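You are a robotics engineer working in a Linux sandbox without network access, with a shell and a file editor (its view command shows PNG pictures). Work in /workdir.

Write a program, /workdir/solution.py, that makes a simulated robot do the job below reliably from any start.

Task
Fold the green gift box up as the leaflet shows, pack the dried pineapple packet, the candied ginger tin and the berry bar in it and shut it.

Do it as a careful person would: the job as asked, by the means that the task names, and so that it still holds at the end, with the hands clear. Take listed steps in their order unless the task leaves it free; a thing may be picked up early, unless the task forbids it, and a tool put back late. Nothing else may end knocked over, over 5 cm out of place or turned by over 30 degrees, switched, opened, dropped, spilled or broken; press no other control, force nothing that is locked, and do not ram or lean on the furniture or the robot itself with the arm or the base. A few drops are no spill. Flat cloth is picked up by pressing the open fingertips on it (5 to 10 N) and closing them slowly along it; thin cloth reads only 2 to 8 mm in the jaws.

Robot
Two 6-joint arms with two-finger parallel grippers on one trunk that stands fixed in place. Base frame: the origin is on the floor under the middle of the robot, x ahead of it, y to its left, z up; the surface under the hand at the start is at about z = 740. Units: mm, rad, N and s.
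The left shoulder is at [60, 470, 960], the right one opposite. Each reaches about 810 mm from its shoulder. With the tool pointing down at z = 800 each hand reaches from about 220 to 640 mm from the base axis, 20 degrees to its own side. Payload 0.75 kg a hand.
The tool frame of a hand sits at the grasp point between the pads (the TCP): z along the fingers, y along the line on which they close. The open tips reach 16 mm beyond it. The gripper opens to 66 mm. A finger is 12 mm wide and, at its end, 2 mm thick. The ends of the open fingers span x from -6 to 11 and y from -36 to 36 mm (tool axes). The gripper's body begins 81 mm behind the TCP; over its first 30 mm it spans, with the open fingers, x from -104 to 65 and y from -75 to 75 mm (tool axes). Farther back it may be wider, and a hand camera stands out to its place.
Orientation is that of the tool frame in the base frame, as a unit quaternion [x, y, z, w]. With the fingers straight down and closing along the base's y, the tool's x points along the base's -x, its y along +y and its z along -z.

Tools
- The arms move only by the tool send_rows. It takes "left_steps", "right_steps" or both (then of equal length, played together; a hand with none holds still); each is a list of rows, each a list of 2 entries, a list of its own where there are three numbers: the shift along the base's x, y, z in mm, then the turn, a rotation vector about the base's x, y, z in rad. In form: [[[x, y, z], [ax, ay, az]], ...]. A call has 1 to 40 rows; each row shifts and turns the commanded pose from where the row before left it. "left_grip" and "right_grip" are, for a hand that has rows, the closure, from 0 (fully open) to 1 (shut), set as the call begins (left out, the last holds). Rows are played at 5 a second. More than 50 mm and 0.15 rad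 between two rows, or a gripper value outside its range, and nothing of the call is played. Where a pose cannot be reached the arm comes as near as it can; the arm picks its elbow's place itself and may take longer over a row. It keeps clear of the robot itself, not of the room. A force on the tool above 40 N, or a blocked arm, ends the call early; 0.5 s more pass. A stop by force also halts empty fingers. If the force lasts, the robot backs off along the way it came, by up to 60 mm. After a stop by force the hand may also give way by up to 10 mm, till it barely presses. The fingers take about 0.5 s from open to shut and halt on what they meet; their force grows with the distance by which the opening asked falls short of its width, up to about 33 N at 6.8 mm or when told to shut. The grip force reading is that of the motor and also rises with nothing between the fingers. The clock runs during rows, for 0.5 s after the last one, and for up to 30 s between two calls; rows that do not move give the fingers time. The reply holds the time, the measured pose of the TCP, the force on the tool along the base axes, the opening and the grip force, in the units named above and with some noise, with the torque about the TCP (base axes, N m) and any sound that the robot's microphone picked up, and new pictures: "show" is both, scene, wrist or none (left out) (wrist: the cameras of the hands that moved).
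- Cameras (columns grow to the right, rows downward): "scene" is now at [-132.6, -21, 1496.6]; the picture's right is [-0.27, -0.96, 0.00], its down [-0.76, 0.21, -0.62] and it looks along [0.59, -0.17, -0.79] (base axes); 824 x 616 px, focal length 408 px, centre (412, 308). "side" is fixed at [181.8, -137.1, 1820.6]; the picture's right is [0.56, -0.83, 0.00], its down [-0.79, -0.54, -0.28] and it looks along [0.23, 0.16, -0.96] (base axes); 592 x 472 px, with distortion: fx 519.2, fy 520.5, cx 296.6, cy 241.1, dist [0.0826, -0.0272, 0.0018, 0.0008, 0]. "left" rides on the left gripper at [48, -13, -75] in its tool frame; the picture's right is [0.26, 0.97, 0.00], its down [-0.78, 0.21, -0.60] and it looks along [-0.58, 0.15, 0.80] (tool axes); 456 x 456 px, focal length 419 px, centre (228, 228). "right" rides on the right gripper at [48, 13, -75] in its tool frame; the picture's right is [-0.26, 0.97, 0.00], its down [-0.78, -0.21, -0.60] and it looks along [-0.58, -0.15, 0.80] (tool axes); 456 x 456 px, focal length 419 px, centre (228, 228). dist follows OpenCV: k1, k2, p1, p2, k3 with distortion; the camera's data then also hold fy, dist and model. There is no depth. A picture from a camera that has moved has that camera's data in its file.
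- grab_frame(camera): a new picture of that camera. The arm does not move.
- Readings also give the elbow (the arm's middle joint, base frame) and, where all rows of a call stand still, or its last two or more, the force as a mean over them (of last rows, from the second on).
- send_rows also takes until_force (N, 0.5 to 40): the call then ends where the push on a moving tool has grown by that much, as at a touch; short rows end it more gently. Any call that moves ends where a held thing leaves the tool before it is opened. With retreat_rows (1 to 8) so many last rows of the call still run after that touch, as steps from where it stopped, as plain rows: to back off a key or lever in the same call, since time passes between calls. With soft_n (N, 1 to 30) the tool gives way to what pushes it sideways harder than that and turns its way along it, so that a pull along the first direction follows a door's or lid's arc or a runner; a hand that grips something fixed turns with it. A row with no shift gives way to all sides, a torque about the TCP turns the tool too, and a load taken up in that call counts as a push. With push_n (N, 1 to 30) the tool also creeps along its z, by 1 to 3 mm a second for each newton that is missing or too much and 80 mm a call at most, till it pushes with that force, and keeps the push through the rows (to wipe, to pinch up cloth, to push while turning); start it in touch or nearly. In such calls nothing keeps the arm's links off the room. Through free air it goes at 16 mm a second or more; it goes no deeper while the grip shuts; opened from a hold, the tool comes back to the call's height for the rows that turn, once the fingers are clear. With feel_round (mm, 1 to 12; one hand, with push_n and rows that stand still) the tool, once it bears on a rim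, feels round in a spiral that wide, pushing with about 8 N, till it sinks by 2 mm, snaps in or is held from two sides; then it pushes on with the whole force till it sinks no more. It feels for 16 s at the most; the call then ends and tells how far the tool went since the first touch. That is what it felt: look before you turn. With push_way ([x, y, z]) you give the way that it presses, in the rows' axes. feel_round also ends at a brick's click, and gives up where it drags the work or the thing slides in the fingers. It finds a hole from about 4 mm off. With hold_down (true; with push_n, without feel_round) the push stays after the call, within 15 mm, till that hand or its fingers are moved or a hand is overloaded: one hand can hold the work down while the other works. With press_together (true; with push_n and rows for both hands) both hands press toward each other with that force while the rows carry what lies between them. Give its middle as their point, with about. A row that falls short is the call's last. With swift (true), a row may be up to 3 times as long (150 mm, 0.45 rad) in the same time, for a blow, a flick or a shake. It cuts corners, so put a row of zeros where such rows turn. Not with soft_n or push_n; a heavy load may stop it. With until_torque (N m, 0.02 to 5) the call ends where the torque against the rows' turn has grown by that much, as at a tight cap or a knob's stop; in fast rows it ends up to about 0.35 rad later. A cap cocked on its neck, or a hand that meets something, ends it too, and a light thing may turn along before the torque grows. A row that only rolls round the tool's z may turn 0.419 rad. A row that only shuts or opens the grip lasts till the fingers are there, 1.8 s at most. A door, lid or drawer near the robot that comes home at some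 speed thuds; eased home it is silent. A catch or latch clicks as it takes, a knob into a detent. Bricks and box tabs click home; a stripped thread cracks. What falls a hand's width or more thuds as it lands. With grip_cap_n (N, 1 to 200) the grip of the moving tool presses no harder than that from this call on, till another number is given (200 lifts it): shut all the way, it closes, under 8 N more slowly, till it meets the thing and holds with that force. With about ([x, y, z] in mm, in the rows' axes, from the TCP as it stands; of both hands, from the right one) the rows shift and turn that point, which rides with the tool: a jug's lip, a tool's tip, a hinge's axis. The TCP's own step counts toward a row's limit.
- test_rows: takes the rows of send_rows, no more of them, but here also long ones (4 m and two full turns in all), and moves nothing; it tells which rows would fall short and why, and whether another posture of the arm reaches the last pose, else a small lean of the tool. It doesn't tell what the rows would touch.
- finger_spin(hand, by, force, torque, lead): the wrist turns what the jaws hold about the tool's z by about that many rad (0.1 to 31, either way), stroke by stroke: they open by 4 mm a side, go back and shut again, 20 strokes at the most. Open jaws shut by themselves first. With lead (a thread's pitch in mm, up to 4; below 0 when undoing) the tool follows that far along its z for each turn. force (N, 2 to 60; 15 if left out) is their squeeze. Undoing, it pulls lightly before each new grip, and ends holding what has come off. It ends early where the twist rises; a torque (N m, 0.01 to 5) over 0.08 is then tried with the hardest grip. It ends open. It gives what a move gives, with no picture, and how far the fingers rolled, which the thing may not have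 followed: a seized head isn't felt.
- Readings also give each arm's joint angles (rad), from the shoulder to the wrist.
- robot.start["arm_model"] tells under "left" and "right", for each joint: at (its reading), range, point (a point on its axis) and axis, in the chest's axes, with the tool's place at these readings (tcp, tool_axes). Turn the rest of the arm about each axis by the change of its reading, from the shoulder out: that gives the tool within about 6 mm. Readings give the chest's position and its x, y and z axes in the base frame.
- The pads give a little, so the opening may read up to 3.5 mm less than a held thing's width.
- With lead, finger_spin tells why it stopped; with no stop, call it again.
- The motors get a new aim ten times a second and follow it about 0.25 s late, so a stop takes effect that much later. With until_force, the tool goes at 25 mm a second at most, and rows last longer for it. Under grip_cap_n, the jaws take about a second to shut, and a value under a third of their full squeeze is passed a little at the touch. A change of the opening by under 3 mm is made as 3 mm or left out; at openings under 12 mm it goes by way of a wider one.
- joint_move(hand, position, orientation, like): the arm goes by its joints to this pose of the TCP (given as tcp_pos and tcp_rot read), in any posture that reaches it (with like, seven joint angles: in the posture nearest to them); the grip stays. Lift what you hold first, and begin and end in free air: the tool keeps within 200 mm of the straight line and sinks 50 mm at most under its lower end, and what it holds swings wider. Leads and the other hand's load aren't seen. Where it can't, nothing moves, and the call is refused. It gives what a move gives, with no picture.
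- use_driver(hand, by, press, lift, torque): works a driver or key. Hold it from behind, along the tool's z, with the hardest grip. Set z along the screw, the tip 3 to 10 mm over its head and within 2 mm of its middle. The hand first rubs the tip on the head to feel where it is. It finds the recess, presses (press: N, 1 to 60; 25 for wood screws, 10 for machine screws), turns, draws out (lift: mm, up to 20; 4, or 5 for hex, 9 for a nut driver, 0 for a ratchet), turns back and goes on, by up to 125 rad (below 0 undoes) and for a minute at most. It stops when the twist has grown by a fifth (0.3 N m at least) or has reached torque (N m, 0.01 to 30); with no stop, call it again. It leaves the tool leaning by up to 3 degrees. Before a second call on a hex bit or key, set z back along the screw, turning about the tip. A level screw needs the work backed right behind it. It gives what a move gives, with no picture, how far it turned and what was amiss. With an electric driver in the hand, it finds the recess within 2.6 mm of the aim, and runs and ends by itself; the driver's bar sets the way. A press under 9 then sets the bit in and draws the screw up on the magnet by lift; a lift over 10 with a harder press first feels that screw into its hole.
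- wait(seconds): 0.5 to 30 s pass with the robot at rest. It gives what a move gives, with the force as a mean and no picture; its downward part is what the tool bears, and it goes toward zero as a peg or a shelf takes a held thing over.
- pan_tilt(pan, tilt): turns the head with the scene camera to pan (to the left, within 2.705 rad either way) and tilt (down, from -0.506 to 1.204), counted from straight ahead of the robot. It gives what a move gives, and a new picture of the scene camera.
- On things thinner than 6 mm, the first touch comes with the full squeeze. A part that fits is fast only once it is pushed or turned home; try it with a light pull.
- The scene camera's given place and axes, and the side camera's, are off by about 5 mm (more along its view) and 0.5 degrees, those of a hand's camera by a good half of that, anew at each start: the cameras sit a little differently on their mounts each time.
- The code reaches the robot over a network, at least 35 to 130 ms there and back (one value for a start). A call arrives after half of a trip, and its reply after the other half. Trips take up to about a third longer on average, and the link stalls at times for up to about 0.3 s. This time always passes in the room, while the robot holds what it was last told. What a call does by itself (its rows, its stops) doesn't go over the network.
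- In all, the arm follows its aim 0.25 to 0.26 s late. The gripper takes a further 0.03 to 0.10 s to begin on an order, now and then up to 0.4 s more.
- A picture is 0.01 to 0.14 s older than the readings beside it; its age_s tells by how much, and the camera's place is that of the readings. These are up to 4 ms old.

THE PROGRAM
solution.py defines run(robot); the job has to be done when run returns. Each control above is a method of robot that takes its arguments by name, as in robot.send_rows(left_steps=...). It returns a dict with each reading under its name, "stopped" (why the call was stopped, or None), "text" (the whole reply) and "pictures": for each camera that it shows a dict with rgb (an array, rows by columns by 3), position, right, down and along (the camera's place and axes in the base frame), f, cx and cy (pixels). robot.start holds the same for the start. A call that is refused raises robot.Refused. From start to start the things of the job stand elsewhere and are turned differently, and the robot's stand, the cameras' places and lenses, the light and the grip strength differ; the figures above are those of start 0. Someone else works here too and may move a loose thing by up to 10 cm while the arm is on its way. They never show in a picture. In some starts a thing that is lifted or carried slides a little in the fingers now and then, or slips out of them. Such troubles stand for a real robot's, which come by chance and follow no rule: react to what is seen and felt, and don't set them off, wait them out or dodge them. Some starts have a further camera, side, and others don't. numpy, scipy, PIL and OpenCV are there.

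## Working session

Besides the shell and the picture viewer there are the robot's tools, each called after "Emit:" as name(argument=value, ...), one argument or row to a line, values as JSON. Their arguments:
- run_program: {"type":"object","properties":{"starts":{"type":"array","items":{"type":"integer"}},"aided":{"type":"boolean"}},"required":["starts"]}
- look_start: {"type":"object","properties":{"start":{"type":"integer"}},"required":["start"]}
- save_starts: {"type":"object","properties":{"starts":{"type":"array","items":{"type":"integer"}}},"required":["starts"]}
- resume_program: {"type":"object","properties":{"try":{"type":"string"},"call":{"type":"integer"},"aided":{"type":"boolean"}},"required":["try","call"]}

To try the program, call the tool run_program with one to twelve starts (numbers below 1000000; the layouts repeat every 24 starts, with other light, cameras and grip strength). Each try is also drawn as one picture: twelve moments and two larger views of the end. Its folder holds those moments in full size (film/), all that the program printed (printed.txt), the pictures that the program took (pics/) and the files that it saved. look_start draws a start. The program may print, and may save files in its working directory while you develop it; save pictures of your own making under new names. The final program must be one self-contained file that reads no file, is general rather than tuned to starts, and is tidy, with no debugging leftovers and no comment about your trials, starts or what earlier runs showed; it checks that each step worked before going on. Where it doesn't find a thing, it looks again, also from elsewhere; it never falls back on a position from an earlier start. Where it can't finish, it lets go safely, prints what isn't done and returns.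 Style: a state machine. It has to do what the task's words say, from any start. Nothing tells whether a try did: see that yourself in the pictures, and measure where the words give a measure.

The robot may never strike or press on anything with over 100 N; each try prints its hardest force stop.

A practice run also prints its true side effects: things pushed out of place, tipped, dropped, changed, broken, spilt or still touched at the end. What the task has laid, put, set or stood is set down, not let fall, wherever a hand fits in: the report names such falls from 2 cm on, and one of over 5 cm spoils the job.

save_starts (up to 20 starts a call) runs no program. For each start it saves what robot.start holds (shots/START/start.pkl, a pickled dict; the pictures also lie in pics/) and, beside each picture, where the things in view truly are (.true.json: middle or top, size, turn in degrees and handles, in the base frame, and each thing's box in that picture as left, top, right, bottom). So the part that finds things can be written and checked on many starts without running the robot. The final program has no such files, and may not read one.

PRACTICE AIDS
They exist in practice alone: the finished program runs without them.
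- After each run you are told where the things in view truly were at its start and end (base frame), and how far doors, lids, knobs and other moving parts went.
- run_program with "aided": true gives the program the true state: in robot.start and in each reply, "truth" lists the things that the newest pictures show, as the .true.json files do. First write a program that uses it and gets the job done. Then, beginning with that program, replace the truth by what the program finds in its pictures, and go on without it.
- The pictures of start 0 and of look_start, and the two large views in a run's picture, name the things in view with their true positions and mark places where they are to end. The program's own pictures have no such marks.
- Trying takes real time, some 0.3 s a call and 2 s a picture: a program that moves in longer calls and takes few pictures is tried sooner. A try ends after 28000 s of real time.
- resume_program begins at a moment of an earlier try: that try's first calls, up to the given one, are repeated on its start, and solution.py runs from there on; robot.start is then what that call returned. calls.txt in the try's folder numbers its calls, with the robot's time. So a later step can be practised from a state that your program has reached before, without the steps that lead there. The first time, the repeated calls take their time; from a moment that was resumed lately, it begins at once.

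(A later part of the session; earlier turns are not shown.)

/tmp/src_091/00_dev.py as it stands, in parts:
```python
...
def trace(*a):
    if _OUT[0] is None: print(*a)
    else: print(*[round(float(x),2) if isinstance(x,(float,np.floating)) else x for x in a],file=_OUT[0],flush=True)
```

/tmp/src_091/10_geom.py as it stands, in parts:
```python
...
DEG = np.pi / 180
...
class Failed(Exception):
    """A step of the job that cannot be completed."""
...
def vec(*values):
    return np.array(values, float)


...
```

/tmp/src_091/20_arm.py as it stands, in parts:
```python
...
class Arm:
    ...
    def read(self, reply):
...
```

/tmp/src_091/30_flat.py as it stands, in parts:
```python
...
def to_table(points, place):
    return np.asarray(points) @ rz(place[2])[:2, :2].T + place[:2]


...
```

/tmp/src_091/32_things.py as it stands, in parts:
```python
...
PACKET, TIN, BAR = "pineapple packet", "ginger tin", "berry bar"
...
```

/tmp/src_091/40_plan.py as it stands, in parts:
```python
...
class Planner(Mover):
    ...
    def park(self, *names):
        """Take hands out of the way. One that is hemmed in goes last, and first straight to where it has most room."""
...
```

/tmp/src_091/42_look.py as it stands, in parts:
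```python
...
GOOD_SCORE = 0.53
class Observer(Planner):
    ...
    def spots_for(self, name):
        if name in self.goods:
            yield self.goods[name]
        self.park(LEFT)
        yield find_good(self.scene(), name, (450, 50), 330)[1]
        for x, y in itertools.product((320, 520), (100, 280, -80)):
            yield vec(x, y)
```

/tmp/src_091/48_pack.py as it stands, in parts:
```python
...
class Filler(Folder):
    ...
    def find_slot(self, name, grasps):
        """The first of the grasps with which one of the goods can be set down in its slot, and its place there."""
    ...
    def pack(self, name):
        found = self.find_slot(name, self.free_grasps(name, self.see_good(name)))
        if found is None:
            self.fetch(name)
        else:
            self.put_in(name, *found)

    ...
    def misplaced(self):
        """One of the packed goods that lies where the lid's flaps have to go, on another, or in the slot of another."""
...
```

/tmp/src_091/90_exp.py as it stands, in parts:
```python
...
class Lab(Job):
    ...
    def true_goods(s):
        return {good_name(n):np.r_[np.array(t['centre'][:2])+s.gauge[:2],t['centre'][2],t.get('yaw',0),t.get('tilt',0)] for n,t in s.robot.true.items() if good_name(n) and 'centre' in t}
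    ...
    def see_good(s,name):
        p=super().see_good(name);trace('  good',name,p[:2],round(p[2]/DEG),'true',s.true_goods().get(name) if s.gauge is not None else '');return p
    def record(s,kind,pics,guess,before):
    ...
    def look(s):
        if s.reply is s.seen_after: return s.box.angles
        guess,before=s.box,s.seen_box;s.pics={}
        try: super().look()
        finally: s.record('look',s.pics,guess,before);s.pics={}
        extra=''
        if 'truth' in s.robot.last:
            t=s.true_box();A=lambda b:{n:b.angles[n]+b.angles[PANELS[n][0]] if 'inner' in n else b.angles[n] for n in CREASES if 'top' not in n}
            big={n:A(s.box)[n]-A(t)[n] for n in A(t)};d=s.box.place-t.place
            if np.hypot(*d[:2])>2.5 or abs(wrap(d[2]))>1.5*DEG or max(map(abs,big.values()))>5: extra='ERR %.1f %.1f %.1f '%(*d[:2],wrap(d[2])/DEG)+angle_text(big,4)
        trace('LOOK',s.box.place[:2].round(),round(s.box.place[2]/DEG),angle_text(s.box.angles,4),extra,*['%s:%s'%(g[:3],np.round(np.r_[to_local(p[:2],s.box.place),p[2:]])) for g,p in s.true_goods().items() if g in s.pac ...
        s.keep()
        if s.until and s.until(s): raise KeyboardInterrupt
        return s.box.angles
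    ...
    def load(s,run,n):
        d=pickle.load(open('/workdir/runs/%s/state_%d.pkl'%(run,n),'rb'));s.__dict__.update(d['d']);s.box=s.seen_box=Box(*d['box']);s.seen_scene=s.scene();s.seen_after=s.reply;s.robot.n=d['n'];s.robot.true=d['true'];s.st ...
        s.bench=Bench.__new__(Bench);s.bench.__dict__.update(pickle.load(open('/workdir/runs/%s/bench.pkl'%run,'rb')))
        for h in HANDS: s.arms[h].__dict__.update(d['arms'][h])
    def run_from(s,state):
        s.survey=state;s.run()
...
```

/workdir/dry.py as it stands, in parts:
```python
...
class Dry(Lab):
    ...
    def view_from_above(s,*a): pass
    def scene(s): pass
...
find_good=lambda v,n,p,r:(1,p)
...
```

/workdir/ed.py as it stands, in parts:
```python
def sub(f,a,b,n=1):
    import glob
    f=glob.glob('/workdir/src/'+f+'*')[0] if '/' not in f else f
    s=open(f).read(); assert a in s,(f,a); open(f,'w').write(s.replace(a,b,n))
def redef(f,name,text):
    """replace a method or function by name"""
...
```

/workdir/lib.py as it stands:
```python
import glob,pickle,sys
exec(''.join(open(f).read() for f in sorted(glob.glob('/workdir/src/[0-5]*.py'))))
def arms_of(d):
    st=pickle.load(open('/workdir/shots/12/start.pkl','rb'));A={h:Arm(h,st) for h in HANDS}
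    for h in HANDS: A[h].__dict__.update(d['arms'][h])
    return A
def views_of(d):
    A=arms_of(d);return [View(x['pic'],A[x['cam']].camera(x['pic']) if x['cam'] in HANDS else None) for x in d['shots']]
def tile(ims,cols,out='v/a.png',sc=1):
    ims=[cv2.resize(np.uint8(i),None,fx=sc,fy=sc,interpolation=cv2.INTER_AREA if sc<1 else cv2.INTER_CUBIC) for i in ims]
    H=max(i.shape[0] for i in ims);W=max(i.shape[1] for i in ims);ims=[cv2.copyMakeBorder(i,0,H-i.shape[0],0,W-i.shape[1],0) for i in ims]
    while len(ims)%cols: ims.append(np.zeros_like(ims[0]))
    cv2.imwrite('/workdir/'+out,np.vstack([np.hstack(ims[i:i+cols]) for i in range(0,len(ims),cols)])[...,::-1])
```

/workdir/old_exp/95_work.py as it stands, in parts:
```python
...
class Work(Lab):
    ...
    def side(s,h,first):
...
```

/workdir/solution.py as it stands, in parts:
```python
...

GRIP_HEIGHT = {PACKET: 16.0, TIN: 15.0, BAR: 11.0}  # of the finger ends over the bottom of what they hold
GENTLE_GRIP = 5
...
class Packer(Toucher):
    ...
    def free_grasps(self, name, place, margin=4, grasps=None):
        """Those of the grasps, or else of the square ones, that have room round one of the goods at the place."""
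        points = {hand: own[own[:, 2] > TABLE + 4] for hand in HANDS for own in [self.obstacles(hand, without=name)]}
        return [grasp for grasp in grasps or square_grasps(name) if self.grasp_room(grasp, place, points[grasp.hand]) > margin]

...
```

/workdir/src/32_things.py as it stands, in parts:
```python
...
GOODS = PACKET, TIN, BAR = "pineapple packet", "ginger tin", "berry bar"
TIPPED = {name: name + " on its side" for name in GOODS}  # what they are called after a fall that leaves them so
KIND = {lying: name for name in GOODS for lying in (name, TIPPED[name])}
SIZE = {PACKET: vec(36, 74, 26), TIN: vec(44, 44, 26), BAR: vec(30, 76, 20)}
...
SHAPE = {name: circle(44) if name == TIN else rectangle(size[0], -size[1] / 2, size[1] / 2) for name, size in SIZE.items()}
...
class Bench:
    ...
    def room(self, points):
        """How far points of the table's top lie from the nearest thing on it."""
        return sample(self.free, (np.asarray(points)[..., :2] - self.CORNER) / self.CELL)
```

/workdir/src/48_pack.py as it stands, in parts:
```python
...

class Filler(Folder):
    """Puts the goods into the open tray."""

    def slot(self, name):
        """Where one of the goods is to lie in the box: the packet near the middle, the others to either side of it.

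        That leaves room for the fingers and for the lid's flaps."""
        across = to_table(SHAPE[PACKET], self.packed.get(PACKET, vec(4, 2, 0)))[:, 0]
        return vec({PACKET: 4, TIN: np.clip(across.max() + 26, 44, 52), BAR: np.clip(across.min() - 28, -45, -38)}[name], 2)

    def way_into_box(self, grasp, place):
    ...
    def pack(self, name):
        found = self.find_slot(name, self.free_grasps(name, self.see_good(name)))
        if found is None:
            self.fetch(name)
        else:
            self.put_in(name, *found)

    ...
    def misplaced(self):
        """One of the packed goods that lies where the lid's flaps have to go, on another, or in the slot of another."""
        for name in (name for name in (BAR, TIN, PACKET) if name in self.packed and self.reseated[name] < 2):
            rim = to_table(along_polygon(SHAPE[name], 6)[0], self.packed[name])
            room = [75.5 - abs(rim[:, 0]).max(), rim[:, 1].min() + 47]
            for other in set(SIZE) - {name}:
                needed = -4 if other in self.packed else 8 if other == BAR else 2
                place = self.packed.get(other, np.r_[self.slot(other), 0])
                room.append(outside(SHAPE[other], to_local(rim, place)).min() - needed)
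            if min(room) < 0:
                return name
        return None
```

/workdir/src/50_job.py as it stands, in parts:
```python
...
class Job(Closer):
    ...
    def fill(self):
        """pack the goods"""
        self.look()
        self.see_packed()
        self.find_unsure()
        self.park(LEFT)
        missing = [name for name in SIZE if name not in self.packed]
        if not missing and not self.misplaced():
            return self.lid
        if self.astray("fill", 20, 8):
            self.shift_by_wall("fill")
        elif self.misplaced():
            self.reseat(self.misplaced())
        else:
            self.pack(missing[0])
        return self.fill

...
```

```bash
cd /workdir; cat src/42_look.py; cat src/46_align.py; cat /tmp/e_tip.py; cat /tmp/e_auto.py
```

```text
# ---------------------------------------------------------------- looking

GOOD_SCORE = 0.53


class Observer(Planner):
    """Calibrates the arms and keeps track of the box and the goods."""

    def __init__(self, robot):
        super().__init__(robot)
        self.locked = set()  # the side walls whose tabs are home
        self.seen_box = self.seen_scene = self.seen_after = None  # at the last look: box, scene, the reply before it

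    def scene(self):
        return View(self.robot.grab_frame(camera="scene")["pictures"]["scene"])

    def hand_view(self, name, picture=None):
        picture = picture or self.robot.grab_frame(camera=name)["pictures"][name]
        return View(picture, self.arms[name].camera(picture))

    def turn_head(self, x, y):
        self.note(self.robot.pan_tilt(pan=float(np.arctan2(y, x + 150)), tilt=float(np.arctan2(750, np.hypot(x + 140, y)))))
        return View(self.reply["pictures"]["scene"])

    def view_from(self, name, target, eyes):
        """Take a hand's camera to the first of the eye points that it can reach, and look at the target."""
        arm, points = self.arms[name], self.obstacles(name)
        at, axes = arm.camera_in_tool()
        for eye in eyes:
            turns = [tool_frame(target - eye, (1, 0.01, 0)) @ rz(roll * DEG) @ axes.T for roll in range(0, 360, 15)]
            goals = [q for q in (arm.solve(eye - R @ at, R, 0.1) for R in turns) if q is not None]
            for q in sorted(goals, key=lambda q: np.linalg.norm((q - self.parked(name)) / JOINT_STEP)):
                if self.room(name, q, OPEN, points) > 30:
                    self.travel(name, q, OPEN, rest=2, show="wrist")
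                    return self.hand_view(name, self.reply["pictures"][name])
        raise Failed(f"the {name} camera finds no place from which to see {np.round(target)}")

    def view_from_above(self, name, spot, turn=0.0):
        """A steep view of a spot on the table; turn shifts the eye round it."""
        target = np.r_[spot[:2], TABLE + 20]
        home = rz(turn) @ unit((SHOULDER[name] - target) * (1, 1, 0))
        return self.view_from(name, target, [target + UP * height + rz(aside) @ home * back for back in (40, 110, 190, 280)
                                             for height in (290, 370) for aside in (0, 0.7, -0.7)])

    def map_bench(self, views):
        """Add views to the map of what stands on the table."""
        for view in views:
            self.bench.add(view)
        self.bench.update()

    def telling_poses(self, name, seed):
        """Joint angles from which pictures of the flat blank tell most about an arm's errors."""
        arm, points, rng = self.arms[name], self.obstacles(name), np.random.default_rng(seed)
        at, axes = arm.camera_in_tool()
        options = []
        for _ in range(12000):
            R = rot(np.r_[rng.normal(0, 0.35, 2) - (0.25 * arm.side, 0), 0]) @ rz(rng.uniform(-1.6, 1.6)) @ DOWN
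            target = self.box.point(rng.uniform(-90, 90), rng.uniform(-30, 100))
            p = target - (R @ axes)[:, 2] * rng.uniform(210, 560) - R @ at
            q = arm.solve(p, R, 0.12) if (R @ axes)[2, 2] < -0.55 and 230 < p[0] < 540 and p[2] > TABLE + 110 else None
            if q is not None and abs(q[3]) < 1.4 and abs(q[5]) < 2.4 and self.room(name, q, OPEN, points) > 55:
                options.append((q, information(arm, q, target)))
            if len(options) == 250:
                break
        known, chosen = np.eye(len(arm.error)), []
        while options and len(chosen) < 8:
            q, gain = options.pop(int(np.argmax([np.linalg.slogdet(known + gain)[1] for _, gain in options])))
            known, chosen = known + gain, chosen + [q]
        return chosen

    def calibrate_arm(self, name):
        """Calibrate an arm on the flat blank. Gives the views that were taken meanwhile."""
        arm = self.arms[name]
        for seed in range(3):
            poses, pictures, scenes = self.telling_poses(name, seed), [], []
            while poses:
                q = poses.pop(int(np.argmin([abs((q - arm.goal) / JOINT_STEP).max() for q in poses])))
                self.travel(name, q, OPEN, margin=45, rest=2, show="wrist")
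                pictures.append(self.reply["pictures"][name])
                scenes += [self.scene()] if len(poses) in (1, 4) else []
            self.park(name)
            before = self.box.place
            self.see_blank()
            if np.linalg.norm(self.box.point(0, 200) - Box(before).point(0, 200)) < 2 and calibrate(arm, pictures, before):
                return itertools.chain(scenes, (self.hand_view(name, picture) for picture in pictures))
        raise Failed(f"the {name} arm's pictures do not agree")

    def see_blank(self):
        """Find the flat blank with the scene camera. Gives the view."""
        for aside in (0, 120, -120):
            view = self.turn_head(430, -50 + aside)
            place = find_blank(view)
            if place is not None:
                self.box = self.seen_box = Box(place)
                self.seen_scene = view
                return view
        raise Failed("the flat box is nowhere to be seen")

    def hand_sight(self, name, view):
        p, R = self.arms[name].pose()
        finger = FINGER_SURFACE[:56] + (0, self.arms[name].gap / 2, 0)
        return Sight(view, [p + finger * (1, side, 1) @ R.T for side in (1, -1)])

    def look(self):
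        """Measure the box from the head and from both hands, nearer by if need be. Gives the angles of its creases."""
        if self.reply is self.seen_after:
            return self.box.angles
        self.park(*HANDS)
        for name in HANDS:
            self.travel(name, self.parked(name), OPEN, rest=3)
        scene = self.scene()
        sights = [Sight(scene)] + [self.hand_sight(name, self.hand_view(name)) for name in HANDS]
        fixed = {f"{name} {part}": 90 for name in self.locked for part in ("top", "inner", "front ear", "back ear")}
        guesses = [self.box.bent(fixed), self.seen_box.bent(fixed)]
        for shift, turn, nearer in ((84, 24, ()), (264, 176, ()), (84, 48, HANDS)):
            for name in nearer:
                sights.append(self.hand_sight(name, self.view_from_above(name, guesses[0].place)))
                self.park(name)
            box = BoxFinder(sights, guesses, fixed).find(shift, turn)
            agreement = [sight.agreement(Shape(box)) for sight in sights]
            trace("  agreement", np.array(agreement))
            if np.median(agreement) > 0.78:
                self.box = self.seen_box = box.bent({"floor": 0})
                self.seen_scene, self.seen_after = scene, self.reply
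                return self.box.angles
            guesses = [guess.moved(box.place) for guess in guesses] if turn > 90 else guesses
        raise Failed("the box cannot be made out")

    def confirm_box(self):
        """Make sure that the box has not been moved since the last look: card and table have not changed places."""
        views = self.scene(), self.seen_scene
        if min(cv2.erode(a.card_mask() & b.wood_mask(), np.ones((5, 5))).sum() for a, b in (views, views[::-1])) > 25:
            raise Failed("the box has been moved")

    def see_good(self, name):
        """Find one of the goods on the table from close by: where it was last, else where it may be, else anywhere."""
        self.park(RIGHT)
        for spot in self.spots_for(name):
            try:
                score, place = find_good(self.view_from_above(LEFT, spot), name, spot, 150)
                if score > GOOD_SCORE - 0.1 and np.linalg.norm(place[:2] - spot[:2]) > 40:
                    score, place = find_good(self.view_from_above(LEFT, place), name, place, 30)
            except Failed:
                continue
            if score > GOOD_SCORE:
                self.goods[name] = place
                self.unsure.discard(name)
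                return place
        raise Failed(f"the {name} is nowhere to be seen")

    def find_unsure(self):
        for name in sorted(self.unsure):
            self.see_good(name)

    def spots_for(self, name):
        if name in self.goods:
            yield self.goods[name]
        self.park(LEFT)
        yield find_good(self.scene(), name, (450, 50), 330)[1]
        for x, y in itertools.product((320, 520), (100, 280, -80)):
            yield vec(x, y)


# ---------------------------------------------------------------- bringing the blank to the work place

MIDDLE = vec(0, 50)  # of the flat blank, in the box's frame
BLANK_POINTS = Box((0, 0, 0)).surface()[:, :2]
FACING = -90 * DEG   # the yaw at which the box's front faces the robot


def with_middle(x, y, yaw):
    """The place at which the blank has its middle at (x, y)."""
    return np.r_[vec(x, y) - rz(yaw)[:2, :2] @ MIDDLE, yaw]


def between(a, b):
    """Places from one to another, each given as the blank's middle and its yaw."""
    count = 2 + int(max(np.linalg.norm((b - a)[:2]) / 9, abs(b - a)[2] / 0.06))
    return [with_middle(*(a + (b - a) * t)) for t in np.linspace(0, 1, count)]


class Aligner(Packer):
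    """Clears the work place and drags the flat blank there."""

    def stage(self, name):
        """Where the box is to stand for a stage of the work, so that both arms reach it."""
        shift = np.mean([arm.error[6:8] for arm in self.arms.values()], axis=0)
        if name == "flat":
            return np.r_[max(390 + shift[0], self.bench.near_edge + 92), -85 + shift[1], FACING]
        if name == "walls":
            for y in range(-20, -46, -5):
                place = np.r_[shift + (378, y), FACING]
                if self.bench.room(to_table(rectangle(378, -46, 46), place)).min() > 25:
                    break
            return place
        return np.r_[shift + (388, 4), -150 * DEG] if name == "fill" else np.r_[shift + (364, 28), FACING]

    def route(self):
        """Legs, each a list of places, on which the blank meets the fewest things on its way to the work place."""
        goal = self.stage("flat")
        start = np.r_[to_table(MIDDLE, self.box.place), self.box.place[2]]
        end = np.r_[to_table(MIDDLE, goal), start[2] + wrap(goal[2] - start[2])]
        best, needed, crowded = (np.inf, None), self.keep_clear([goal, self.box.place]), self.in_the_way(self.keep_clear([goal]))
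        for x, y in [start[:2], end[:2]] + list(itertools.product(range(385, 480, 15), range(-200, -70, 20))):
            first, second = vec(x, y, start[2]), vec(x, y, end[2])
            for keys in ([start, first, end], [start, first, second, end]) if y > -215 else []:
                legs = [between(a, b) for a, b in zip(keys, keys[1:]) if abs((b - a) / (6, 6, 2 * DEG)).max() > 1]
                legs = legs or [between(start, end)]
                rims = np.array([to_table(RIM[::24], place) for leg in legs for place in leg])
                room = np.minimum(self.bench.room(rims), rims[..., 0] - 170).min(1)
                cost = 1.5 * np.maximum(20 - room, 0).sum() + 40 * len(legs) + 2 * len(rims)
                for name, place in self.goods.items():
                    cost += 12 * np.clip(22 - outside(SHAPE[name], to_local(rims, place)).min(), 0, 22)
                if crowded:  # spare the table on the left, where goods will be put aside
                    passed = np.unique(rims[rims[..., 1] > -20] // 12, axis=0) * 12 + 6
                    cost += 3 * (needed.query(passed)[0] > 8).sum()
                if cost < best[0]:
                    best = cost, legs
        return best[1]

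    def keep_clear(self, places):
        """The table's points that the blank passes over, and those that the half-folded box will need."""
        upright = Box(self.stage("walls"), {"front": 90, "back": 85, "lid": -85})
        low = upright.surface()
        low = [low[low[:, 2] < TABLE + 30, :2], to_table(0.87 * PANEL_POINTS["floor"], self.stage("fill"))]
        return cKDTree(np.vstack(low + [to_table(BLANK_POINTS, place) for place in places[::2] + places[-1:]]))

    def make_room(self, places):
        """Put one of the goods that lie in the blank's way aside. Tells whether there was any to be moved."""
        clear, blocked = self.keep_clear(places), False
        for name in sorted(self.in_the_way(clear), key=lambda name: not self.free_grasps(name, self.goods[name])):
            grasps = self.free_grasps(name, self.see_good(name))
            if not grasps:
                self.fetch(name)
                return True
            squarely = bool(clear.query(self.goods[name][:2])[0] < 11)
            found = self.find_parking(name, grasps, clear, squarely)
            if found:
                trace("park", name, self.goods[name], found[1])
                self.pick(name, found[0])
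                self.set_down(name, *found)
                return True
            blocked |= squarely
        if blocked:
            raise Failed("there is no room to put the goods aside")
        return False

    def in_the_way(self, clear):
        return [name for name, place in self.goods.items() if clear.query(good_surface(name, place)[:, :2])[0].min() < 7]

    def drag_blank(self, leg):
        """Drag the blank along as much of a leg as the hands can follow; only both hands can turn it."""
        turning = abs(leg[-1][2] - leg[0][2]) > 1.5 * DEG
        core = BLANK_POINTS[(RIM_TREE.query(BLANK_POINTS)[0] > 16) & (self.box.surface()[:, 2] < TABLE + 4)]
        for count in sorted({min(len(leg), n) for n in (20 if turning else 30, 13, 8, 4)}, reverse=True):
            places, poses, hands = leg[:count], {}, np.zeros((0, 3))
            tracks = np.array([to_table(core, place) for place in places])
            points = np.vstack([self.things()] + [self.box.moved(place).raised() for place in places[::3]])
            offset = to_local(tracks[count // 2], np.r_[to_table(MIDDLE, places[count // 2]), 0])
            for name in HANDS if turning else [RIGHT]:
                paths = []
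                for wish in ((-20, 135), (-50, 100)) if name == LEFT else ((0, -110 * turning), (-50, -70)):
                    distance = np.linalg.norm(offset - wish, axis=1) + 1000 * (tracks[..., 0].min(0) < self.bench.near_edge + 15)
                    paths.append([np.r_[point, TABLE + CARD] for point in tracks[:, np.argmin(distance)]])
                poses[name] = self.pressing_poses(name, paths, points, hands)
                if poses[name] is None:
                    break
                hands = self.swept(name, poses[name], 0)
            else:
                self.drag(poses, 10)
                self.box = self.box.moved(places[-1])
                return self.park(*poses)
        raise Failed("the hands cannot drag the flat box")
def tip_over(s,name):
    place=s.goods[name];w,l,h=SIZE[name];opts=[]
    for turn in (range(0,360,30) if name==TIN else (90,270)):
        for sg in (1,-1):
            for lean in ((0,) if name==TIN else (0,15,-15,30,-30)):
                A=rz(turn*DEG)@(ry(sg*42*DEG) if name==TIN else ry(lean*DEG)@rx(sg*22*DEG))@DOWN;gap=w+18
                g=Grasp(LEFT,vec(0,0,max(GRIP_HEIGHT[name]-2,tip_drop(A,gap)+1)),A,gap)
                axis=rz(place[2]+turn*DEG)[:,1 if name==TIN else 0];ang=-sg*(88 if name==TIN else 66)*DEG
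                tip,R=on_good(g,place);c=np.r_[place[:2],TABLE+h/2]
                poses=[]
                for t in np.linspace(0,1,8):
                    M=rot(axis*ang*t);poses.append((c+25*UP+M@(tip-c),M@R))
                low=abs(w/2*np.sin(ang))+abs(h/2*np.cos(ang))-h/2
                poses.append((poses[-1][0]+(low-24)*UP,poses[-1][1]));poses.append(backed(poses[-1],50))
                G=s.joints(LEFT,poses)
                if G and s.free_grasps(name,place,4,[g]):
                    r=min(s.room(LEFT,q,gap,s.obstacles(LEFT,name)) for q in G)
                    opts.append((r,len(opts),g,poses))
    if not opts or max(opts)[0]<2: trace('cannot tip',name);return False
    r,_,g,poses=max(opts);s.pick(name,g);s.stroke(LEFT,unloaded(poses[:-1]));s.let_go(place,w+10);s.stroke(LEFT,unloaded(poses[-1:]));s.grip(LEFT,OPEN);return True
def auto(s,cands):
    q=s.arms[LEFT].q;best=None
    t=next(t for t in s.robot.start['truth'] if t['name']=='green gift box')
    for run,n in cands:
        d=pickle.load(open('/workdir/runs/%s/state_%d.pkl'%(run,n),'rb'))
        e=sum(abs(d['arms'][h]['q']-s.arms[h].q).sum() for h in HANDS)
        if best is None or e<best[0]: best=e,run,n
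    s.load(*best[1:]);trace('loaded',best)
```

```bash
cd /workdir; cat src/10_geom.py; cat src/40_plan.py; cat dry.py; cat dryall.sh; grep -n "SIZE\b" src/*.py | grep -v "SIZE\[" 
```

```text
import collections
import contextlib
import functools
import itertools

import numpy as np
import cv2
from scipy.ndimage import map_coordinates
from scipy.optimize import least_squares
from scipy.spatial import ConvexHull, cKDTree
from scipy.spatial.distance import cdist
from scipy.spatial.transform import Rotation

DEG = np.pi / 180
TABLE = 740.0
HANDS = LEFT, RIGHT = "left", "right"
OTHER = {LEFT: RIGHT, RIGHT: LEFT}
SIGN = {LEFT: -1, RIGHT: 1}  # of the box's x on that side
UP = np.array([0.0, 0.0, 1.0])
ZERO = np.zeros(3)
DOWN = np.diag([-1.0, 1.0, -1.0])


class Failed(Exception):
    """A step of the job that cannot be completed."""


class Stopped(Failed):
    """A move that ended early."""


class HemmedIn(Failed):
    """A hand that finds no free way."""


# ---------------------------------------------------------------- geometry

def vec(*values):
    return np.array(values, float)


def unit(v):
    v = np.asarray(v, float)
    return v / np.linalg.norm(v)


def rot(v):
    return cv2.Rodrigues(np.asarray(v, float))[0]


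def rotvec(R):
    return Rotation.from_matrix(R).as_rotvec()


def rx(a):
    c, s = np.cos(a), np.sin(a)
    return np.array([[1, 0, 0], [0, c, -s], [0, s, c]])


def ry(a):
    c, s = np.cos(a), np.sin(a)
    return np.array([[c, 0, s], [0, 1, 0], [-s, 0, c]])


def rz(a):
    c, s = np.cos(a), np.sin(a)
    return np.array([[c, -s, 0], [s, c, 0], [0, 0, 1]])


def wrap(a):
    return (a + np.pi) % (2 * np.pi) - np.pi


def tool_frame(along, closing):
    """Tool axes with the fingers along one direction and the jaws closing near another."""
    z = unit(along)
    y = unit(np.asarray(closing, float) - z * np.dot(closing, z))
    return np.column_stack([np.cross(y, z), y, z])



# ---------------------------------------------------------------- ways through free air

JOINT_STEP = vec(0.05, 0.05, 0.06, 0.12, 0.1, 0.13)


class Planner(Mover):
    """Takes a hand from place to place without touching the box, the things or the other arm."""

    def __init__(self, robot):
        super().__init__(robot)
        self.box = None
        self.bench = None
        self.goods = {}   # places of the goods that lie on the table
        self.packed = {}  # places, in the box's frame, of those that lie in the box
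        self.unsure = set()  # the goods that have to be looked for again
        self.spots_tried = []  # where goods were to be put aside
        self.reseated = collections.Counter()  # how often each has been moved in the box
        self.in_hand = None  # name, grasp and former place of the one that is being carried

    def things(self, without=None):
        """Points on everything on the table but the box."""
        points = [np.zeros((0, 3)) if self.bench is None else self.bench.points]
        return np.vstack(points + [good_surface(name, place) for name, place in self.goods.items() if name != without])

    def obstacles(self, name, without=None):
        card = [] if self.box is None else [self.box.surface()]
        card += [good_surface(good, self.in_box(place), TABLE + CARD) for good, place in self.packed.items() if good != without]
        return np.vstack([self.arms[OTHER[name]].surface(), self.things(without)] + card)

    def in_box(self, place):
        """A place in the box's frame as a place on the table."""
        return np.r_[to_table(place[:2], self.box.place), place[2] + self.box.place[2]]

    def room(self, name, q, gap, points):
        """How far the hand, and what it carries, stay from the points, the table and the robot."""
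        arm = self.arms[name]
        room = min(*arm.clearance(q, gap, points), arm.headroom(q), arm.tip(q)[2] - TABLE)
        if arm.carried is not None:
            p, R = arm.pose(q)
            carried, near = p + arm.carried @ R.T, points[abs(points - p).max(1) < 100]
            room = min(room, carried[:, 2].min() - TABLE, cdist(carried, near).min(initial=60))
        return room

    def parked(self, name):
        """Joint angles at which a hand is out of the way and its camera looks at the work place."""
        arm = self.arms[name]
        eye, (at, axes) = vec(290, 350 * arm.side - 15, 1070), arm.camera_in_tool()
        R = tool_frame(vec(430, -15 - 70 * arm.side, TABLE + 20) - eye, UP) @ axes.T
        return arm.solve(eye - R @ at, R)

    def park(self, *names):
        """Take hands out of the way. One that is hemmed in goes last, and first straight to where it has most room."""
        hemmed_in = []
        for name in names:
            try:
                self.travel(name, self.parked(name))
            except HemmedIn:
                hemmed_in.append(name)
        for name in hemmed_in:
            arm, points = self.arms[name], self.obstacles(name)
            self.go(name, arm.pose(max(self.detours(name, arm.goal), key=lambda q: min(self.room(name, q, arm.gap, points), 25))))
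            self.travel(name, self.parked(name))

    def detours(self, name, q):
        """Joint angles near q, with the hand raised or drawn back."""
        arm = self.arms[name]
        p, R = arm.pose(q)
        home = unit((SHOULDER[name] - p) * (1, 1, 0))
        shifts = [way * length for way in (UP, -R[:, 2], unit(UP + home), unit(UP - (1, 0, 0)))
                  for length in (35, 80, 140, 210)]
        return [q] + [near for near in (arm.solve(p + shift, R) for shift in shifts) if near is not None]

    def travel(self, name, target, gap=None, margin=20, **options):
        """Swing to the joint angles by the shortest of some ways that keep clear of everything."""
        arm, points = self.arms[name], self.obstacles(name)
        if abs(target - arm.goal).max() < 1e-6 and (gap is None or abs(gap - arm.gap) < 2):
            return
        widest = max(arm.gap, gap or 0)
        ends = [(arm.tip(q), self.room(name, q, widest, points)) for q in (arm.goal, target)]
        known = {}

        def free(a, b):
            key = a.tobytes(), b.tobytes()
            if key not in known:
                count = 1 + int(2.5 * max(abs(b - a) / JOINT_STEP))
                steps = (a + (b - a) * t for t in np.random.default_rng(0).permutation(np.linspace(0, 1, count + 1)))
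                known[key] = all(self.room(name, q, widest, points) > min(
                    [margin] + [room - 2 + 0.1 * np.linalg.norm(arm.tip(q) - tip) for tip, room in ends]) for q in steps)
            return known[key]

        middles = [], [self.parked(name)], [arm.solve(vec(330, 180 * arm.side, 1000), DOWN)]
        ways = [[arm.goal, a] + middle + [b, target] for a in self.detours(name, arm.goal)
                for b in self.detours(name, target) for middle in middles]
        for way in sorted(ways, key=lambda way: np.linalg.norm(np.diff(way, axis=0) / JOINT_STEP, axis=1).sum()):
            if all(free(way[k], way[k + 1]) for k in [0, -2] + list(range(1, len(way) - 2))):
                goals = [a + (b - a) * t for a, b in zip(way, way[1:])
                         for t in np.linspace(0, 1, 1 + int(np.ceil(max(abs(b - a) / JOINT_STEP))))[1:]] + [target]
                arm.trim = np.zeros(6)
                return self.play({name: goals}, None if gap is None else {name: gap},
                                 loads={name: [ZERO] * len(goals)}, **options)
        raise HemmedIn(f"the {name} hand finds no free way to {np.round(arm.tip(target))}")

    def joints(self, name, poses):
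        """Joint goals for a chain of poses (tip, axes), or None where the arm cannot follow it."""
        goals = []
        for tip, R, *_ in poses:
            q = self.arms[name].solve(*at_tip(tip, R))
            if q is None or goals and abs(q - goals[-1]).max() > 0.9:
                return None
            goals.append(q)
        return goals

    def reach(self, name, tip, R, gap=None, **options):
        q = self.arms[name].solve(*at_tip(tip, R))
        if q is None:
            raise Failed(f"the {name} hand does not reach {np.round(tip)}")
        self.travel(name, q, gap, **options)

    def now(self, name):
        """Where the finger ends are meant to be, and the tool's axes."""
        arm = self.arms[name]
        return arm.tip(arm.goal), arm.pose(arm.goal)[1]

    def slide(self, name, *tips, **options):
        """Move the finger ends along straight lines without turning the hand."""
        R = self.now(name)[1]
        self.go(name, *[at_tip(tip, R) for tip in tips], **options)

    def stroke(self, name, steps, gap=None, **options):
        """Move through steps (tip, axes, force with which the finger ends push)."""
        goals = self.joints(name, [self.now(name)] + steps)
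        if goals is None:
            raise Failed(f"the {name} arm cannot follow a stroke to {np.round(steps[-1][0])}")
        self.play({name: goals[1:]}, None if gap is None else {name: gap},
                  loads={name: [load for _, _, load in steps]}, **options)
# kinematic dry run over layouts: python3 dry.py [-v] k...
import sys,os,pickle,time
exec(open('/workdir/lib.py').read());exec(open('/workdir/src/90_exp.py').read());os.makedirs('/tmp/dry',exist_ok=True);os.chdir('/tmp/dry')
LAY=pickle.load(open('/workdir/layouts.pkl','rb'))
class Fake:
    start=pickle.load(open('/workdir/shots/12/start.pkl','rb'));Refused=KeyError
    def wait(s,**k): return s.start
class Dry(Lab):
    max_fails=0
    def send(s,commands,gaps=None,*a,**k):
        for h in commands: s.arms[h].q=s.arms[h].goal;s.arms[h].command=commands[h][-1]
        for h,g in (gaps or {}).items(): s.arms[h].gap=g if g else (5.6 if 'hold_wall' in [f.name for f in traceback.extract_stack()] else 1)
        s.robot.n+=1
    def note(s,r): return r
    def synchronise(s,h): pass
    def see_blank(s): pass
    def see_good(s,n): s.unsure.discard(n);return s.goods[n]
    def see_packed(s):
        for n in list(s.unsure):
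            p=s.goods[n];l=np.r_[to_local(p[:2],s.box.place),p[2]-s.box.place[2]]
            if abs(l[:2]).max()<70: s.packed[n]=l;s.goods.pop(n);s.unsure.discard(n)
    def calibrate_arm(s,h): pass
    def check_held(s): pass
    def hand_view(s,*a): return None
    def map_bench(s,v): pass
    def confirm_box(s): pass
    def view_from_above(s,*a): pass
    def scene(s): pass
    def grasp_seen(s,n,g): return g
    def press_side(s,h): super().press_side(h);s.clicks+=1
    def look(s): s.park(*HANDS);return s.box.angles
    def fold_side(s,h): super().fold_side(h)
    def raise_front(s): super().raise_front();s.box=s.box.bent({'front':88})
find_good=lambda v,n,p,r:(1,p)
find_again=find_good
def cached(k):
    f='/tmp/dry/lay_%s.pkl'%k
    if not os.path.exists(f): o,V=survey_views(k);B=Bench(V[0],o.box.place,o.goods);[B.add(v) for v in V[1:]];B.update();pickle.dump((B.__dict__,o.box.place,o.goods),open(f,'wb'))
    return pickle.load(open(f,'rb'))
for k in [int(a) if a.isdigit() and len(a)<3 else a for a in sys.argv[1:] if a[0]!='-']:
    if isinstance(k,str): exec(open('/workdir/off.py').read().split('sys.argv=_a')[1]);c=cached(k);LAY=dict(enumerate(LAY)) if isinstance(LAY,list) else LAY;k=100+int(k.split('start')[1]);LAY[k]=c
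    s=Dry(Fake());_OUT[0]=open('log%d.txt'%k,'w');t0=time.time()
    s.bench=Bench.__new__(Bench);s.bench.__dict__.update(LAY[k][0]);s.box=Box(LAY[k][1]);s.goods=dict(LAY[k][2])
    for h in HANDS: s.arms[h].q=s.arms[h].goal=s.parked(h)
    try: s.run_from(s.align)
    except KeyboardInterrupt: pass
    L=open('log%d.txt'%k).read().split('\n')
    if '-v' in sys.argv: print('\n'.join(L))
    else: print(k,'calls',s.robot.n,'t',round(time.time()-t0),' '.join(l.split()[1][:4] for l in L if l.split()[1:2] and l.split()[1] in('drag_blank','make_room','fetch','drag_good')),'|',*[l for l in L if 'FAILED' in l],'NEAR',sum('NEAR' in l for l in L),flush=True)
    if '-m' in sys.argv: pickle.dump(dict(box=(s.box.place,s.box.angles),goods=s.goods,packed=s.packed,q={h:a.goal for h,a in s.arms.items()}),open('end%d.pkl'%k,'wb'))
#!/bin/bash
cd /workdir; A=(${@:-$(seq 0 23)}); n=${#A[@]}
OMP_NUM_THREADS=1 python3 dry.py -m ${A[@]:0:n/2} > /tmp/d1.txt 2>&1 &
OMP_NUM_THREADS=1 python3 dry.py -m ${A[@]:n/2} > /tmp/d2.txt 2>&1; wait; cat /tmp/d1.txt /tmp/d2.txt | cut -c1-220
src/20_arm.py:94:    ERROR_SIZE = np.r_[vec(2, 1, 1, 4, 1.5, 2) * DEG, 9, 9, 1.5, 0.4 * DEG, 0.4 * DEG, 3, 3, 3, [0.8 * DEG] * 3]
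src/30_flat.py:237:    slopes = np.array([seen(arm.error + 0.01 * step) for step in np.diag(arm.ERROR_SIZE)]) - seen(arm.error)
src/30_flat.py:260:        error, out = x * arm.ERROR_SIZE, []
src/30_flat.py:266:    x = least_squares(misses, arm.error / arm.ERROR_SIZE, loss="soft_l1", f_scale=3, max_nfev=12).x
src/30_flat.py:268:    arm.error = fit.x * arm.ERROR_SIZE
src/32_things.py:16:SIZE = {PACKET: vec(36, 74, 26), TIN: vec(44, 44, 26), BAR: vec(30, 76, 20)}
src/32_things.py:18:SHAPE = {name: circle(44) if name == TIN else rectangle(size[0], -size[1] / 2, size[1] / 2) for name, size in SIZE.items()}
src/48_pack.py:98:            for other in set(SIZE) - {name}:
src/50_job.py:25:        matches = {name: find_good(scene, name, (450, 50), 330) for name in SIZE}
src/50_job.py:30:        for name in SIZE:
src/50_job.py:123:        missing = [name for name in SIZE if name not in self.packed]
```

```bash
cd /workdir; cat ed.py; sed -n 1,60p src/35_box.py; cat off.py; cat /tmp/c3.py
```

```text
def sub(f,a,b,n=1):
    import glob
    f=glob.glob('/workdir/src/'+f+'*')[0] if '/' not in f else f
    s=open(f).read(); assert a in s,(f,a); open(f,'w').write(s.replace(a,b,n))
def redef(f,name,text):
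    """replace a method or function by name"""
    import glob,re
    f=glob.glob('/workdir/src/'+f+'*')[0];L=open(f).read().split('\n')
    i=next(k for k,l in enumerate(L) if re.match(r'\s*def %s\('%name,l));ind=len(L[i])-len(L[i].lstrip())
    j=next((k for k in range(i+1,len(L)) if L[k].strip() and len(L[k])-len(L[k].lstrip())<=ind),len(L))
    while not L[j-1].strip(): j-=1
    new=text.strip('\n').split('\n') if text.strip() else []
    if not new and j<len(L) and not L[j].strip(): j+=1
    open(f,'w').write('\n'.join(L[:i]+new+L[j:]))

# ---------------------------------------------------------------- the box as hinged panels

def mirrored(half):
    return np.vstack([half, (np.array(half) * (-1, 1))[::-1]])


def make_panels():
    """For each panel: its parent, a point on its crease, the way from the crease to its free edge, its outline."""
    front = [(0.1, -90.2), (5.9, -92), (9.3, -95.4), (11.2, -101), (83.5, -101), (83.5, -50.6)]
    tuck = [(73.3, 200.7), (73.2, 224.3), (71.4, 231.8), (66.9, 238.4), (60.6, 242.9), (52.9, 245)]
    ear = np.array([(83, 52), (125.1, 52), (130.2, 57.4), (130.2, 83.5), (105.4, 98), (83, 99.6)])
    wing = [(76.5, 101.6), (90.6, 107.1), (100.6, 115.8), (111.2, 130.4), (119.2, 145.2), (119.2, 181.2), (76.5, 196.2)]
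    panels = {"floor": (None, (0, 50.6), (0, 1), mirrored([(85.2, -50.6), (85.2, 50.6)])),
              "front": ("floor", (0, -50.6), (0, -1), mirrored(front)),
              "back": ("floor", (0, 50.6), (0, 1), mirrored([(83.5, 50.6), (83.5, 101.4)])),
              "lid": ("back", (0, 101.4), (0, 1), mirrored([(77, 101.4), (77, 200.7)])),
              "tuck": ("lid", (0, 200.7), (0, 1), mirrored(tuck))}
    for side, s in (("left", -1), ("right", 1)):
        for name, parent, x, outline in (
                ("front ear", "front", 83, ear * (1, -1)), ("back ear", "back", 83, ear), ("wing", "lid", 76.5, wing),
                ("outer", "floor", 85.2, [(85.2, -52), (135.8, -52), (135.8, 52), (85.2, 52)]),
                ("top", side + " outer", 135.8, [(135.8, -49), (140.9, -48.7), (140.9, 48.7), (135.8, 49)]),
                ("inner", side + " top", 140.9, [(140.9, -48.7), (189, -45.8), (189, 45.8), (140.9, 48.7)])):
            panels[f"{side} {name}"] = (parent, (s * x, 0), (s, 0), np.array(outline) * (s, 1))
    return panels


PANELS = make_panels()
CREASES = [name for name in PANELS if name != "floor"]


def spread_over(outline, step=7.0):
    """Points all over a flat outline."""
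    grid = np.mgrid[-200:200:step, -110:250:step].reshape(2, -1).T
    inside = [point for point in grid if cv2.pointPolygonTest(np.float32(outline), tuple(point), False) > 0]
    return np.vstack(inside + [along_polygon(outline, step / 2)[0]])


PANEL_POINTS = {name: spread_over(panel[3]) for name, panel in PANELS.items()}


class Box:
    """The box's place (x, y, yaw) on the table and the angles of its creases in degrees."""

    def __init__(self, place, angles=None, pivot=None):
        self.place = np.array(place, float)
        self.angles = {name: 0.0 for name in PANELS} | (angles or {})
        self.pivot = pivot  # the panel that lies on the table if the floor does not
        self.frames = {}

    def bent(self, changes, pivot=None):
        return Box(self.place, self.angles | changes, pivot)

    def moved(self, place):
        return Box(place, self.angles)

    def bending(self, *keys, step=7):
        """The shapes on the way from this one through keys of crease angles."""
        shapes = [self]
# offline Lab from a saved state
import sys,os,pickle,time
_a=sys.argv;sys.argv=['x'];exec(open('/workdir/dry.py').read().split('find_good=lambda')[0]);sys.argv=_a
def offline(run,n):
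    s=Dry(Fake());_OUT[0]=None;s.load(run,n);return s
def benchmap(s,extra=None):
    b=s.bench;im=np.full((400,760,3),255,np.uint8)
    P=lambda p:np.int32(np.column_stack([(560-p[:,1])*.62,(780-p[:,0])*.62]))
    for (u,v),z in zip(P(b.points),b.points[:,2]): cv2.circle(im,(u,v),2,[int(max(0,220-(z-740)*1.5))]*3,-1)
    for n in PANELS: cv2.polylines(im,[P(s.box.outline(n))],True,(0,150,0))
    for n,c in ((PACKET,(220,180,0)),(TIN,(255,100,0)),(BAR,(200,0,100))):
        if n in s.goods: cv2.fillPoly(im,[P(to_table(SHAPE[n],s.goods[n]))],c)
    if extra is not None:
        for u,v in P(extra): cv2.circle(im,(u,v),1,(0,0,255),-1)
    cv2.line(im,P(vec(b.near_edge,500)[None])[0],P(vec(b.near_edge,-500)[None])[0],(0,0,0));return im
import json
def load_pic(path):
    d=json.load(open(path[:-4]+'.json'));d['rgb']=cv2.imread(path)[...,::-1].copy();return d
def survey_views(run):
    n=min(int(f.split('_')[-1][:-4]) for f in glob.glob('/workdir/runs/%s/state_*'%run));s=offline(run,n);V=[]
    for f in sorted(glob.glob('/workdir/runs/%s/pics/*.png'%run)):
        k,c=os.path.basename(f)[:-4].split('_')
        if 0<int(k)<=n+12 and c!='side':
            p=load_pic(f);V.append(View(p,None if c=='scene' else s.arms[c].camera(p)))
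    return s,V
exec(open('/workdir/off.py').read())
data=[]
for f in sorted(glob.glob('/workdir/runs/092*/tipped.pkl')): data+=[d for d in pickle.load(open(f,'rb')) if d[4][4]>45]
s,V=survey_views('091_start94')
for k in (542,):
    p=load_pic('/workdir/runs/091_start94/pics/%d_left.png'%k);data.append((TIN,'above',p,s.arms[LEFT].camera(p),vec(529.57,114.31,762,-123,86)))
s,V=survey_views('090_start40')
for k in (92,93,97,98):
    p=load_pic('/workdir/runs/090_start40/pics/%03d_left.png'%k);data.append((PACKET,'above',p,s.arms[LEFT].camera(p),vec(559.2,-26.4,758,148,90)))
def ev(only=None):
  last=None
  for name,kind,pic,pose,t in data:
    if only and name!=only: continue
    v=View(pic,pose)
    if kind=='above':
        a=find_good(v,name,t[:2],150);b=find_good(v,TIPPED[name],t[:2],150);last=last if last is not None and np.linalg.norm(last[:2]-t[:2])<20 else b[1]
        print(name[:6],kind,'flat %.2f'%a[0],(a[1][:2]-t[:2]).round(),'tipped %.2f'%b[0],(b[1][:2]-t[:2]).round(1),round(b[1][2]/DEG)%180)
    else:
        b=find_again(v,TIPPED[name],last,20);print(name[:6],kind,'%.2f'%b[0],(b[1][:2]-t[:2]).round(1),round(b[1][2]/DEG)%180)
if __name__=='__main__' and len(sys.argv)==1: ev()
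```

```bash
cd /workdir; python3 - <<'E'
exec(open('/workdir/ed.py').read())
sub('44','GRIP_HEIGHT = {PACKET: 16.0, TIN: 15.0, BAR: 11.0}  # of the finger ends over the bottom of what they hold',
 '''# How high the finger ends are over the bottom of what they hold
GRIP_HEIGHT = {PACKET: 16.0, TIN: 15.0, BAR: 11.0, TIPPED[PACKET]: 22.0, TIPPED[TIN]: 18.0, TIPPED[BAR]: 18.0}''')
redef('42','see_good','''
    def match_on_table(self, view, name, middle, radius):
        """Score, name and place of one of the goods in a view. One that has been handled may have fallen on its side."""
        matches = []
        for lying in (KIND[name], TIPPED[KIND[name]]) if name in self.unsure or name not in GOODS else [name]:
            score, place = find_good(view, lying, middle, radius)
            matches.append((score - 0.2 * (self.bench.room(place) < 0) - 0.04 * (lying not in GOODS), lying, place))
        return max(matches, key=lambda match: match[0])

    def see_good(self, name):
        """Find one of the goods on the table from close by: where it was last, else where it may be, else anywhere.

        Gives the name that it has as it now lies."""
        self.park(RIGHT)
        for spot in self.spots_for(name):
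            try:
                score, lying, place = self.match_on_table(self.view_from_above(LEFT, spot), name, spot, 150)
                if score > GOOD_SCORE - 0.1 and np.linalg.norm(place[:2] - spot[:2]) > 40:
                    score, lying, place = self.match_on_table(self.view_from_above(LEFT, place), name, place, 30)
            except Failed:
                continue
            if score > GOOD_SCORE:
                self.goods.pop(name, None)
                self.unsure.discard(name)
                self.goods[lying] = place
                return lying
        raise Failed(f"the {name} is nowhere to be seen")
''')
sub('42','yield find_good(self.scene(), name, (450, 50), 330)[1]','yield self.match_on_table(self.scene(), name, (450, 50), 330)[2]')
sub('46','''            grasps = self.free_grasps(name, self.see_good(name))
''','''            name = self.see_good(name)
            grasps = self.free_grasps(name, self.goods[name])
''')
sub('48','''        across = to_table(SHAPE[PACKET], self.packed.get(PACKET, vec(4, 2, 0)))[:, 0]
        return vec({PACKET: 4, TIN: np.clip(across.max() + 26, 44, 52), BAR: np.clip(across.min() - 28, -45, -38)}[name], 2)
''','''        packet = TIPPED[PACKET] if TIPPED[PACKET] in self.packed else PACKET
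        across = to_table(SHAPE[packet], self.packed.get(packet, vec(4, 2, 0)))[:, 0]
        x = {PACKET: 4, TIN: np.clip(across.max() + 26, 44, 52), BAR: np.clip(across.min() - 28, -45, -38)}
        return vec(x[KIND[name]], 2)
''')
sub('48','''        found = self.find_slot(name, self.free_grasps(name, self.see_good(name)))
''','''        name = self.see_good(name)
        found = self.find_slot(name, self.free_grasps(name, self.goods[name]))
''')
sub('48','''        for name in (name for name in (BAR, TIN, PACKET) if name in self.packed and self.reseated[name] < 2):
''','''        for name in in_order(name for name in self.packed if self.reseated[name] < 2)[::-1]:
''')
sub('48','''            for other in set(SIZE) - {name}:
                needed = -4 if other in self.packed else 8 if other == BAR else 2
''','''            for other in {*self.packed, *self.goods} - {name}:
                needed = -4 if other in self.packed else 8 if KIND[other] == BAR else 2
''')
sub('48','''class Filler(Folder):''','''def in_order(names):
    """Goods in the order in which they are packed."""
    return sorted(names, key=lambda name: GOODS.index(KIND[name]))


class Filler(Folder):''')
sub('50','330) for name in SIZE}','330) for name in GOODS}')
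sub('50','''        for name in SIZE:
''','''        for name in GOODS:
''')
sub('50','''        missing = [name for name in SIZE if name not in self.packed]
        if not missing and not self.misplaced():''','''        if not self.goods and not self.misplaced():''')
sub('50','self.pack(missing[0])','self.pack(in_order(self.goods)[0])')
sub('90',"p=super().see_good(name);trace('  good',name,p[:2],round(p[2]/DEG),'true',s.true_goods().get(name) if s.gauge is not None else '');return p","name=super().see_good(name);p=s.goods[name];trace('  good',name,p[:2],round(p[2]/DEG),'true',s.true_goods().get(KIND[name]) if s.gauge is not None else '');return name")
sub('90',"for g,p in s.true_goods().items() if g in s.packed]","for g,p in s.true_goods().items() if g in map(KIND.get,s.packed)]")
sub('/workdir/dry.py',"s.unsure.discard(n);return s.goods[n]","s.unsure.discard(n);return n")
E
grep -n "def sample" -A6 src/*.py; ls runs/091_start94/state* | tr '\n' ' '; grep -n "STEP\|FAILED" runs/091_start94/out.txt | tail -32
```

```text
src/30_flat.py:101:def sample(image, pixels):
src/30_flat.py-102-    return map_coordinates(image, [pixels[..., 1], pixels[..., 0]], order=1, mode="nearest")
src/30_flat.py-103-
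src/30_flat.py-104-
src/30_flat.py-105-def to_local(points, place):
src/30_flat.py-106-    """Table points in the frame that a place (x, y, yaw) sets."""
src/30_flat.py-107-    return (points - place[:2]) @ rz(place[2])[:2, :2]
runs/091_start94/state_125.pkl runs/091_start94/state_144.pkl runs/091_start94/state_162.pkl runs/091_start94/state_177.pkl runs/091_start94/state_200.pkl runs/091_start94/state_222.pkl runs/091_start94/state_237.pkl runs/091_start94/state_253.pkl runs/091_start94/state_276.pkl runs/091_start94/state_299.pkl runs/091_start94/state_322.pkl runs/091_start94/state_344.pkl runs/091_start94/state_36.pkl runs/091_start94/state_361.pkl runs/091_start94/state_399.pkl runs/091_start94/state_415.pkl runs/091_start94/state_451.pkl runs/091_start94/state_469.pkl runs/091_start94/state_489.pkl runs/091_start94/state_50.pkl runs/091_start94/state_509.pkl runs/091_start94/state_535.pkl runs/091_start94/state_552.pkl runs/091_start94/state_574.pkl runs/091_start94/state_589.pkl runs/091_start94/state_59.pkl runs/091_start94/state_602.pkl runs/091_start94/state_614.pkl runs/091_start94/state_632.pkl runs/091_start94/state_642.pkl runs/091_start94/state_71.pkl runs/091_start94/state_83.pkl runs/091_start94/state_95.pkl 92:STEP fold_side right call 361
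99:STEP crease_side left call 399
104:STEP fold_side left call 415
112:STEP shift_by_wall fill call 451
116:STEP pack pineapple packet call 469
123:STEP pack ginger tin call 491
127:FAILED a move fell short: stopped in row 5 (left hand): the held thing left the tool; the commanded pose is now the measured one ['pack', 'put_in', 'pick', 'stroke', 'play', 'play', 'send']
128:STEP free_hands call 500
132:STEP pack ginger tin call 518
134:STEP fetch ginger tin call 520
137:FAILED the ginger tin is not where it was ['fetch', 'pick']
138:FAILED the ginger tin is not where it was ['pack', 'wrapped', 'fetch', 'pick']
139:STEP free_hands call 528
143:STEP pack ginger tin call 537
146:FAILED the ginger tin is not in the jaws ['pack', 'put_in', 'pick', 'check_held']
147:STEP free_hands call 543
151:STEP shift_by_wall fill call 554
155:STEP pack ginger tin call 574
158:FAILED the ginger tin is not in the jaws ['pack', 'put_in', 'pick', 'check_held']
159:STEP free_hands call 580
163:STEP pack ginger tin call 591
166:FAILED the ginger tin is not where it was ['pack', 'put_in', 'pick']
167:STEP free_hands call 595
171:STEP pack ginger tin call 604
174:FAILED the ginger tin is not where it was ['pack', 'put_in', 'pick']
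175:STEP free_hands call 607
179:STEP shift_by_wall fill call 616
183:STEP pack ginger tin call 632
186:FAILED the ginger tin is not where it was ['pack', 'put_in', 'pick']
187:STEP free_hands call 635
191:STEP pack ginger tin call 644
194:FAILED the ginger tin is not where it was ['pack', 'put_in', 'pick']
```

```bash
cd /workdir; python3 - <<'E'
exec(open('/workdir/ed.py').read())
sub('50','if not self.goods and not self.misplaced():','if len(self.packed) == len(GOODS) and not self.misplaced():')
sub('42','(self.bench.room(place) < 0)','(self.bench.room([place])[0] < 0)')
E
cat lib.py | head -5; cat /tmp/e_auto.py - <<'E' | ./mk.sh
def exp(s):
    s.load('091_start94',509);s.max_fails=6;s.run_from(s.fill)
E
sed -n 126,134p runs/091_start94/out.txt; sed -n 505,512p runs/091_start94/calls.txt | cut -c1-200
```

```text
import glob,pickle,sys
exec(''.join(open(f).read() for f in sorted(glob.glob('/workdir/src/[0-5]*.py'))))
def arms_of(d):
    st=pickle.load(open('/workdir/shots/12/start.pkl','rb'));A={h:Arm(h,st) for h in HANDS}
    for h in HANDS: A[h].__dict__.update(d['arms'][h])
   TEXT 498 stopped in row 5 (left hand): the held thing left the tool; the commanded pose is now the measured one
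FAILED a move fell short: stopped in row 5 (left hand): the held thing left the tool; the commanded pose is now the measured one ['pack', 'put_in', 'pick', 'stroke', 'play', 'play', 'send']
STEP free_hands call 500
  agreement [1.   1.   0.96]
LOOK [400.   8.] -150 F=91 B=87 Lid=-78 lFE=90 lBE=90 lO=88 lT=90 lI=90 rFE=90 rBE=90 rW=52 rO=89 rT=90 rI=90  pin:[  3.  -1. 755.  30.   0.]
  good ginger tin [414.7 435.9] 0 true [ 529.57  114.31  762.   -123.     86.  ]
STEP pack ginger tin call 518
  good ginger tin [414.7 570.9] 0 true [ 529.57  114.31  762.   -123.     86.  ]
STEP fetch ginger tin call 520
505 1315.3 s send_rows
506 1316.5 s send_rows
507 1316.6 s grab_frame
508 1317.1 s grab_frame
509 1317.3 s grab_frame
510 1326.5 s send_rows
511 1332.8 s send_rows
512 1333.0 s grab_frame
```

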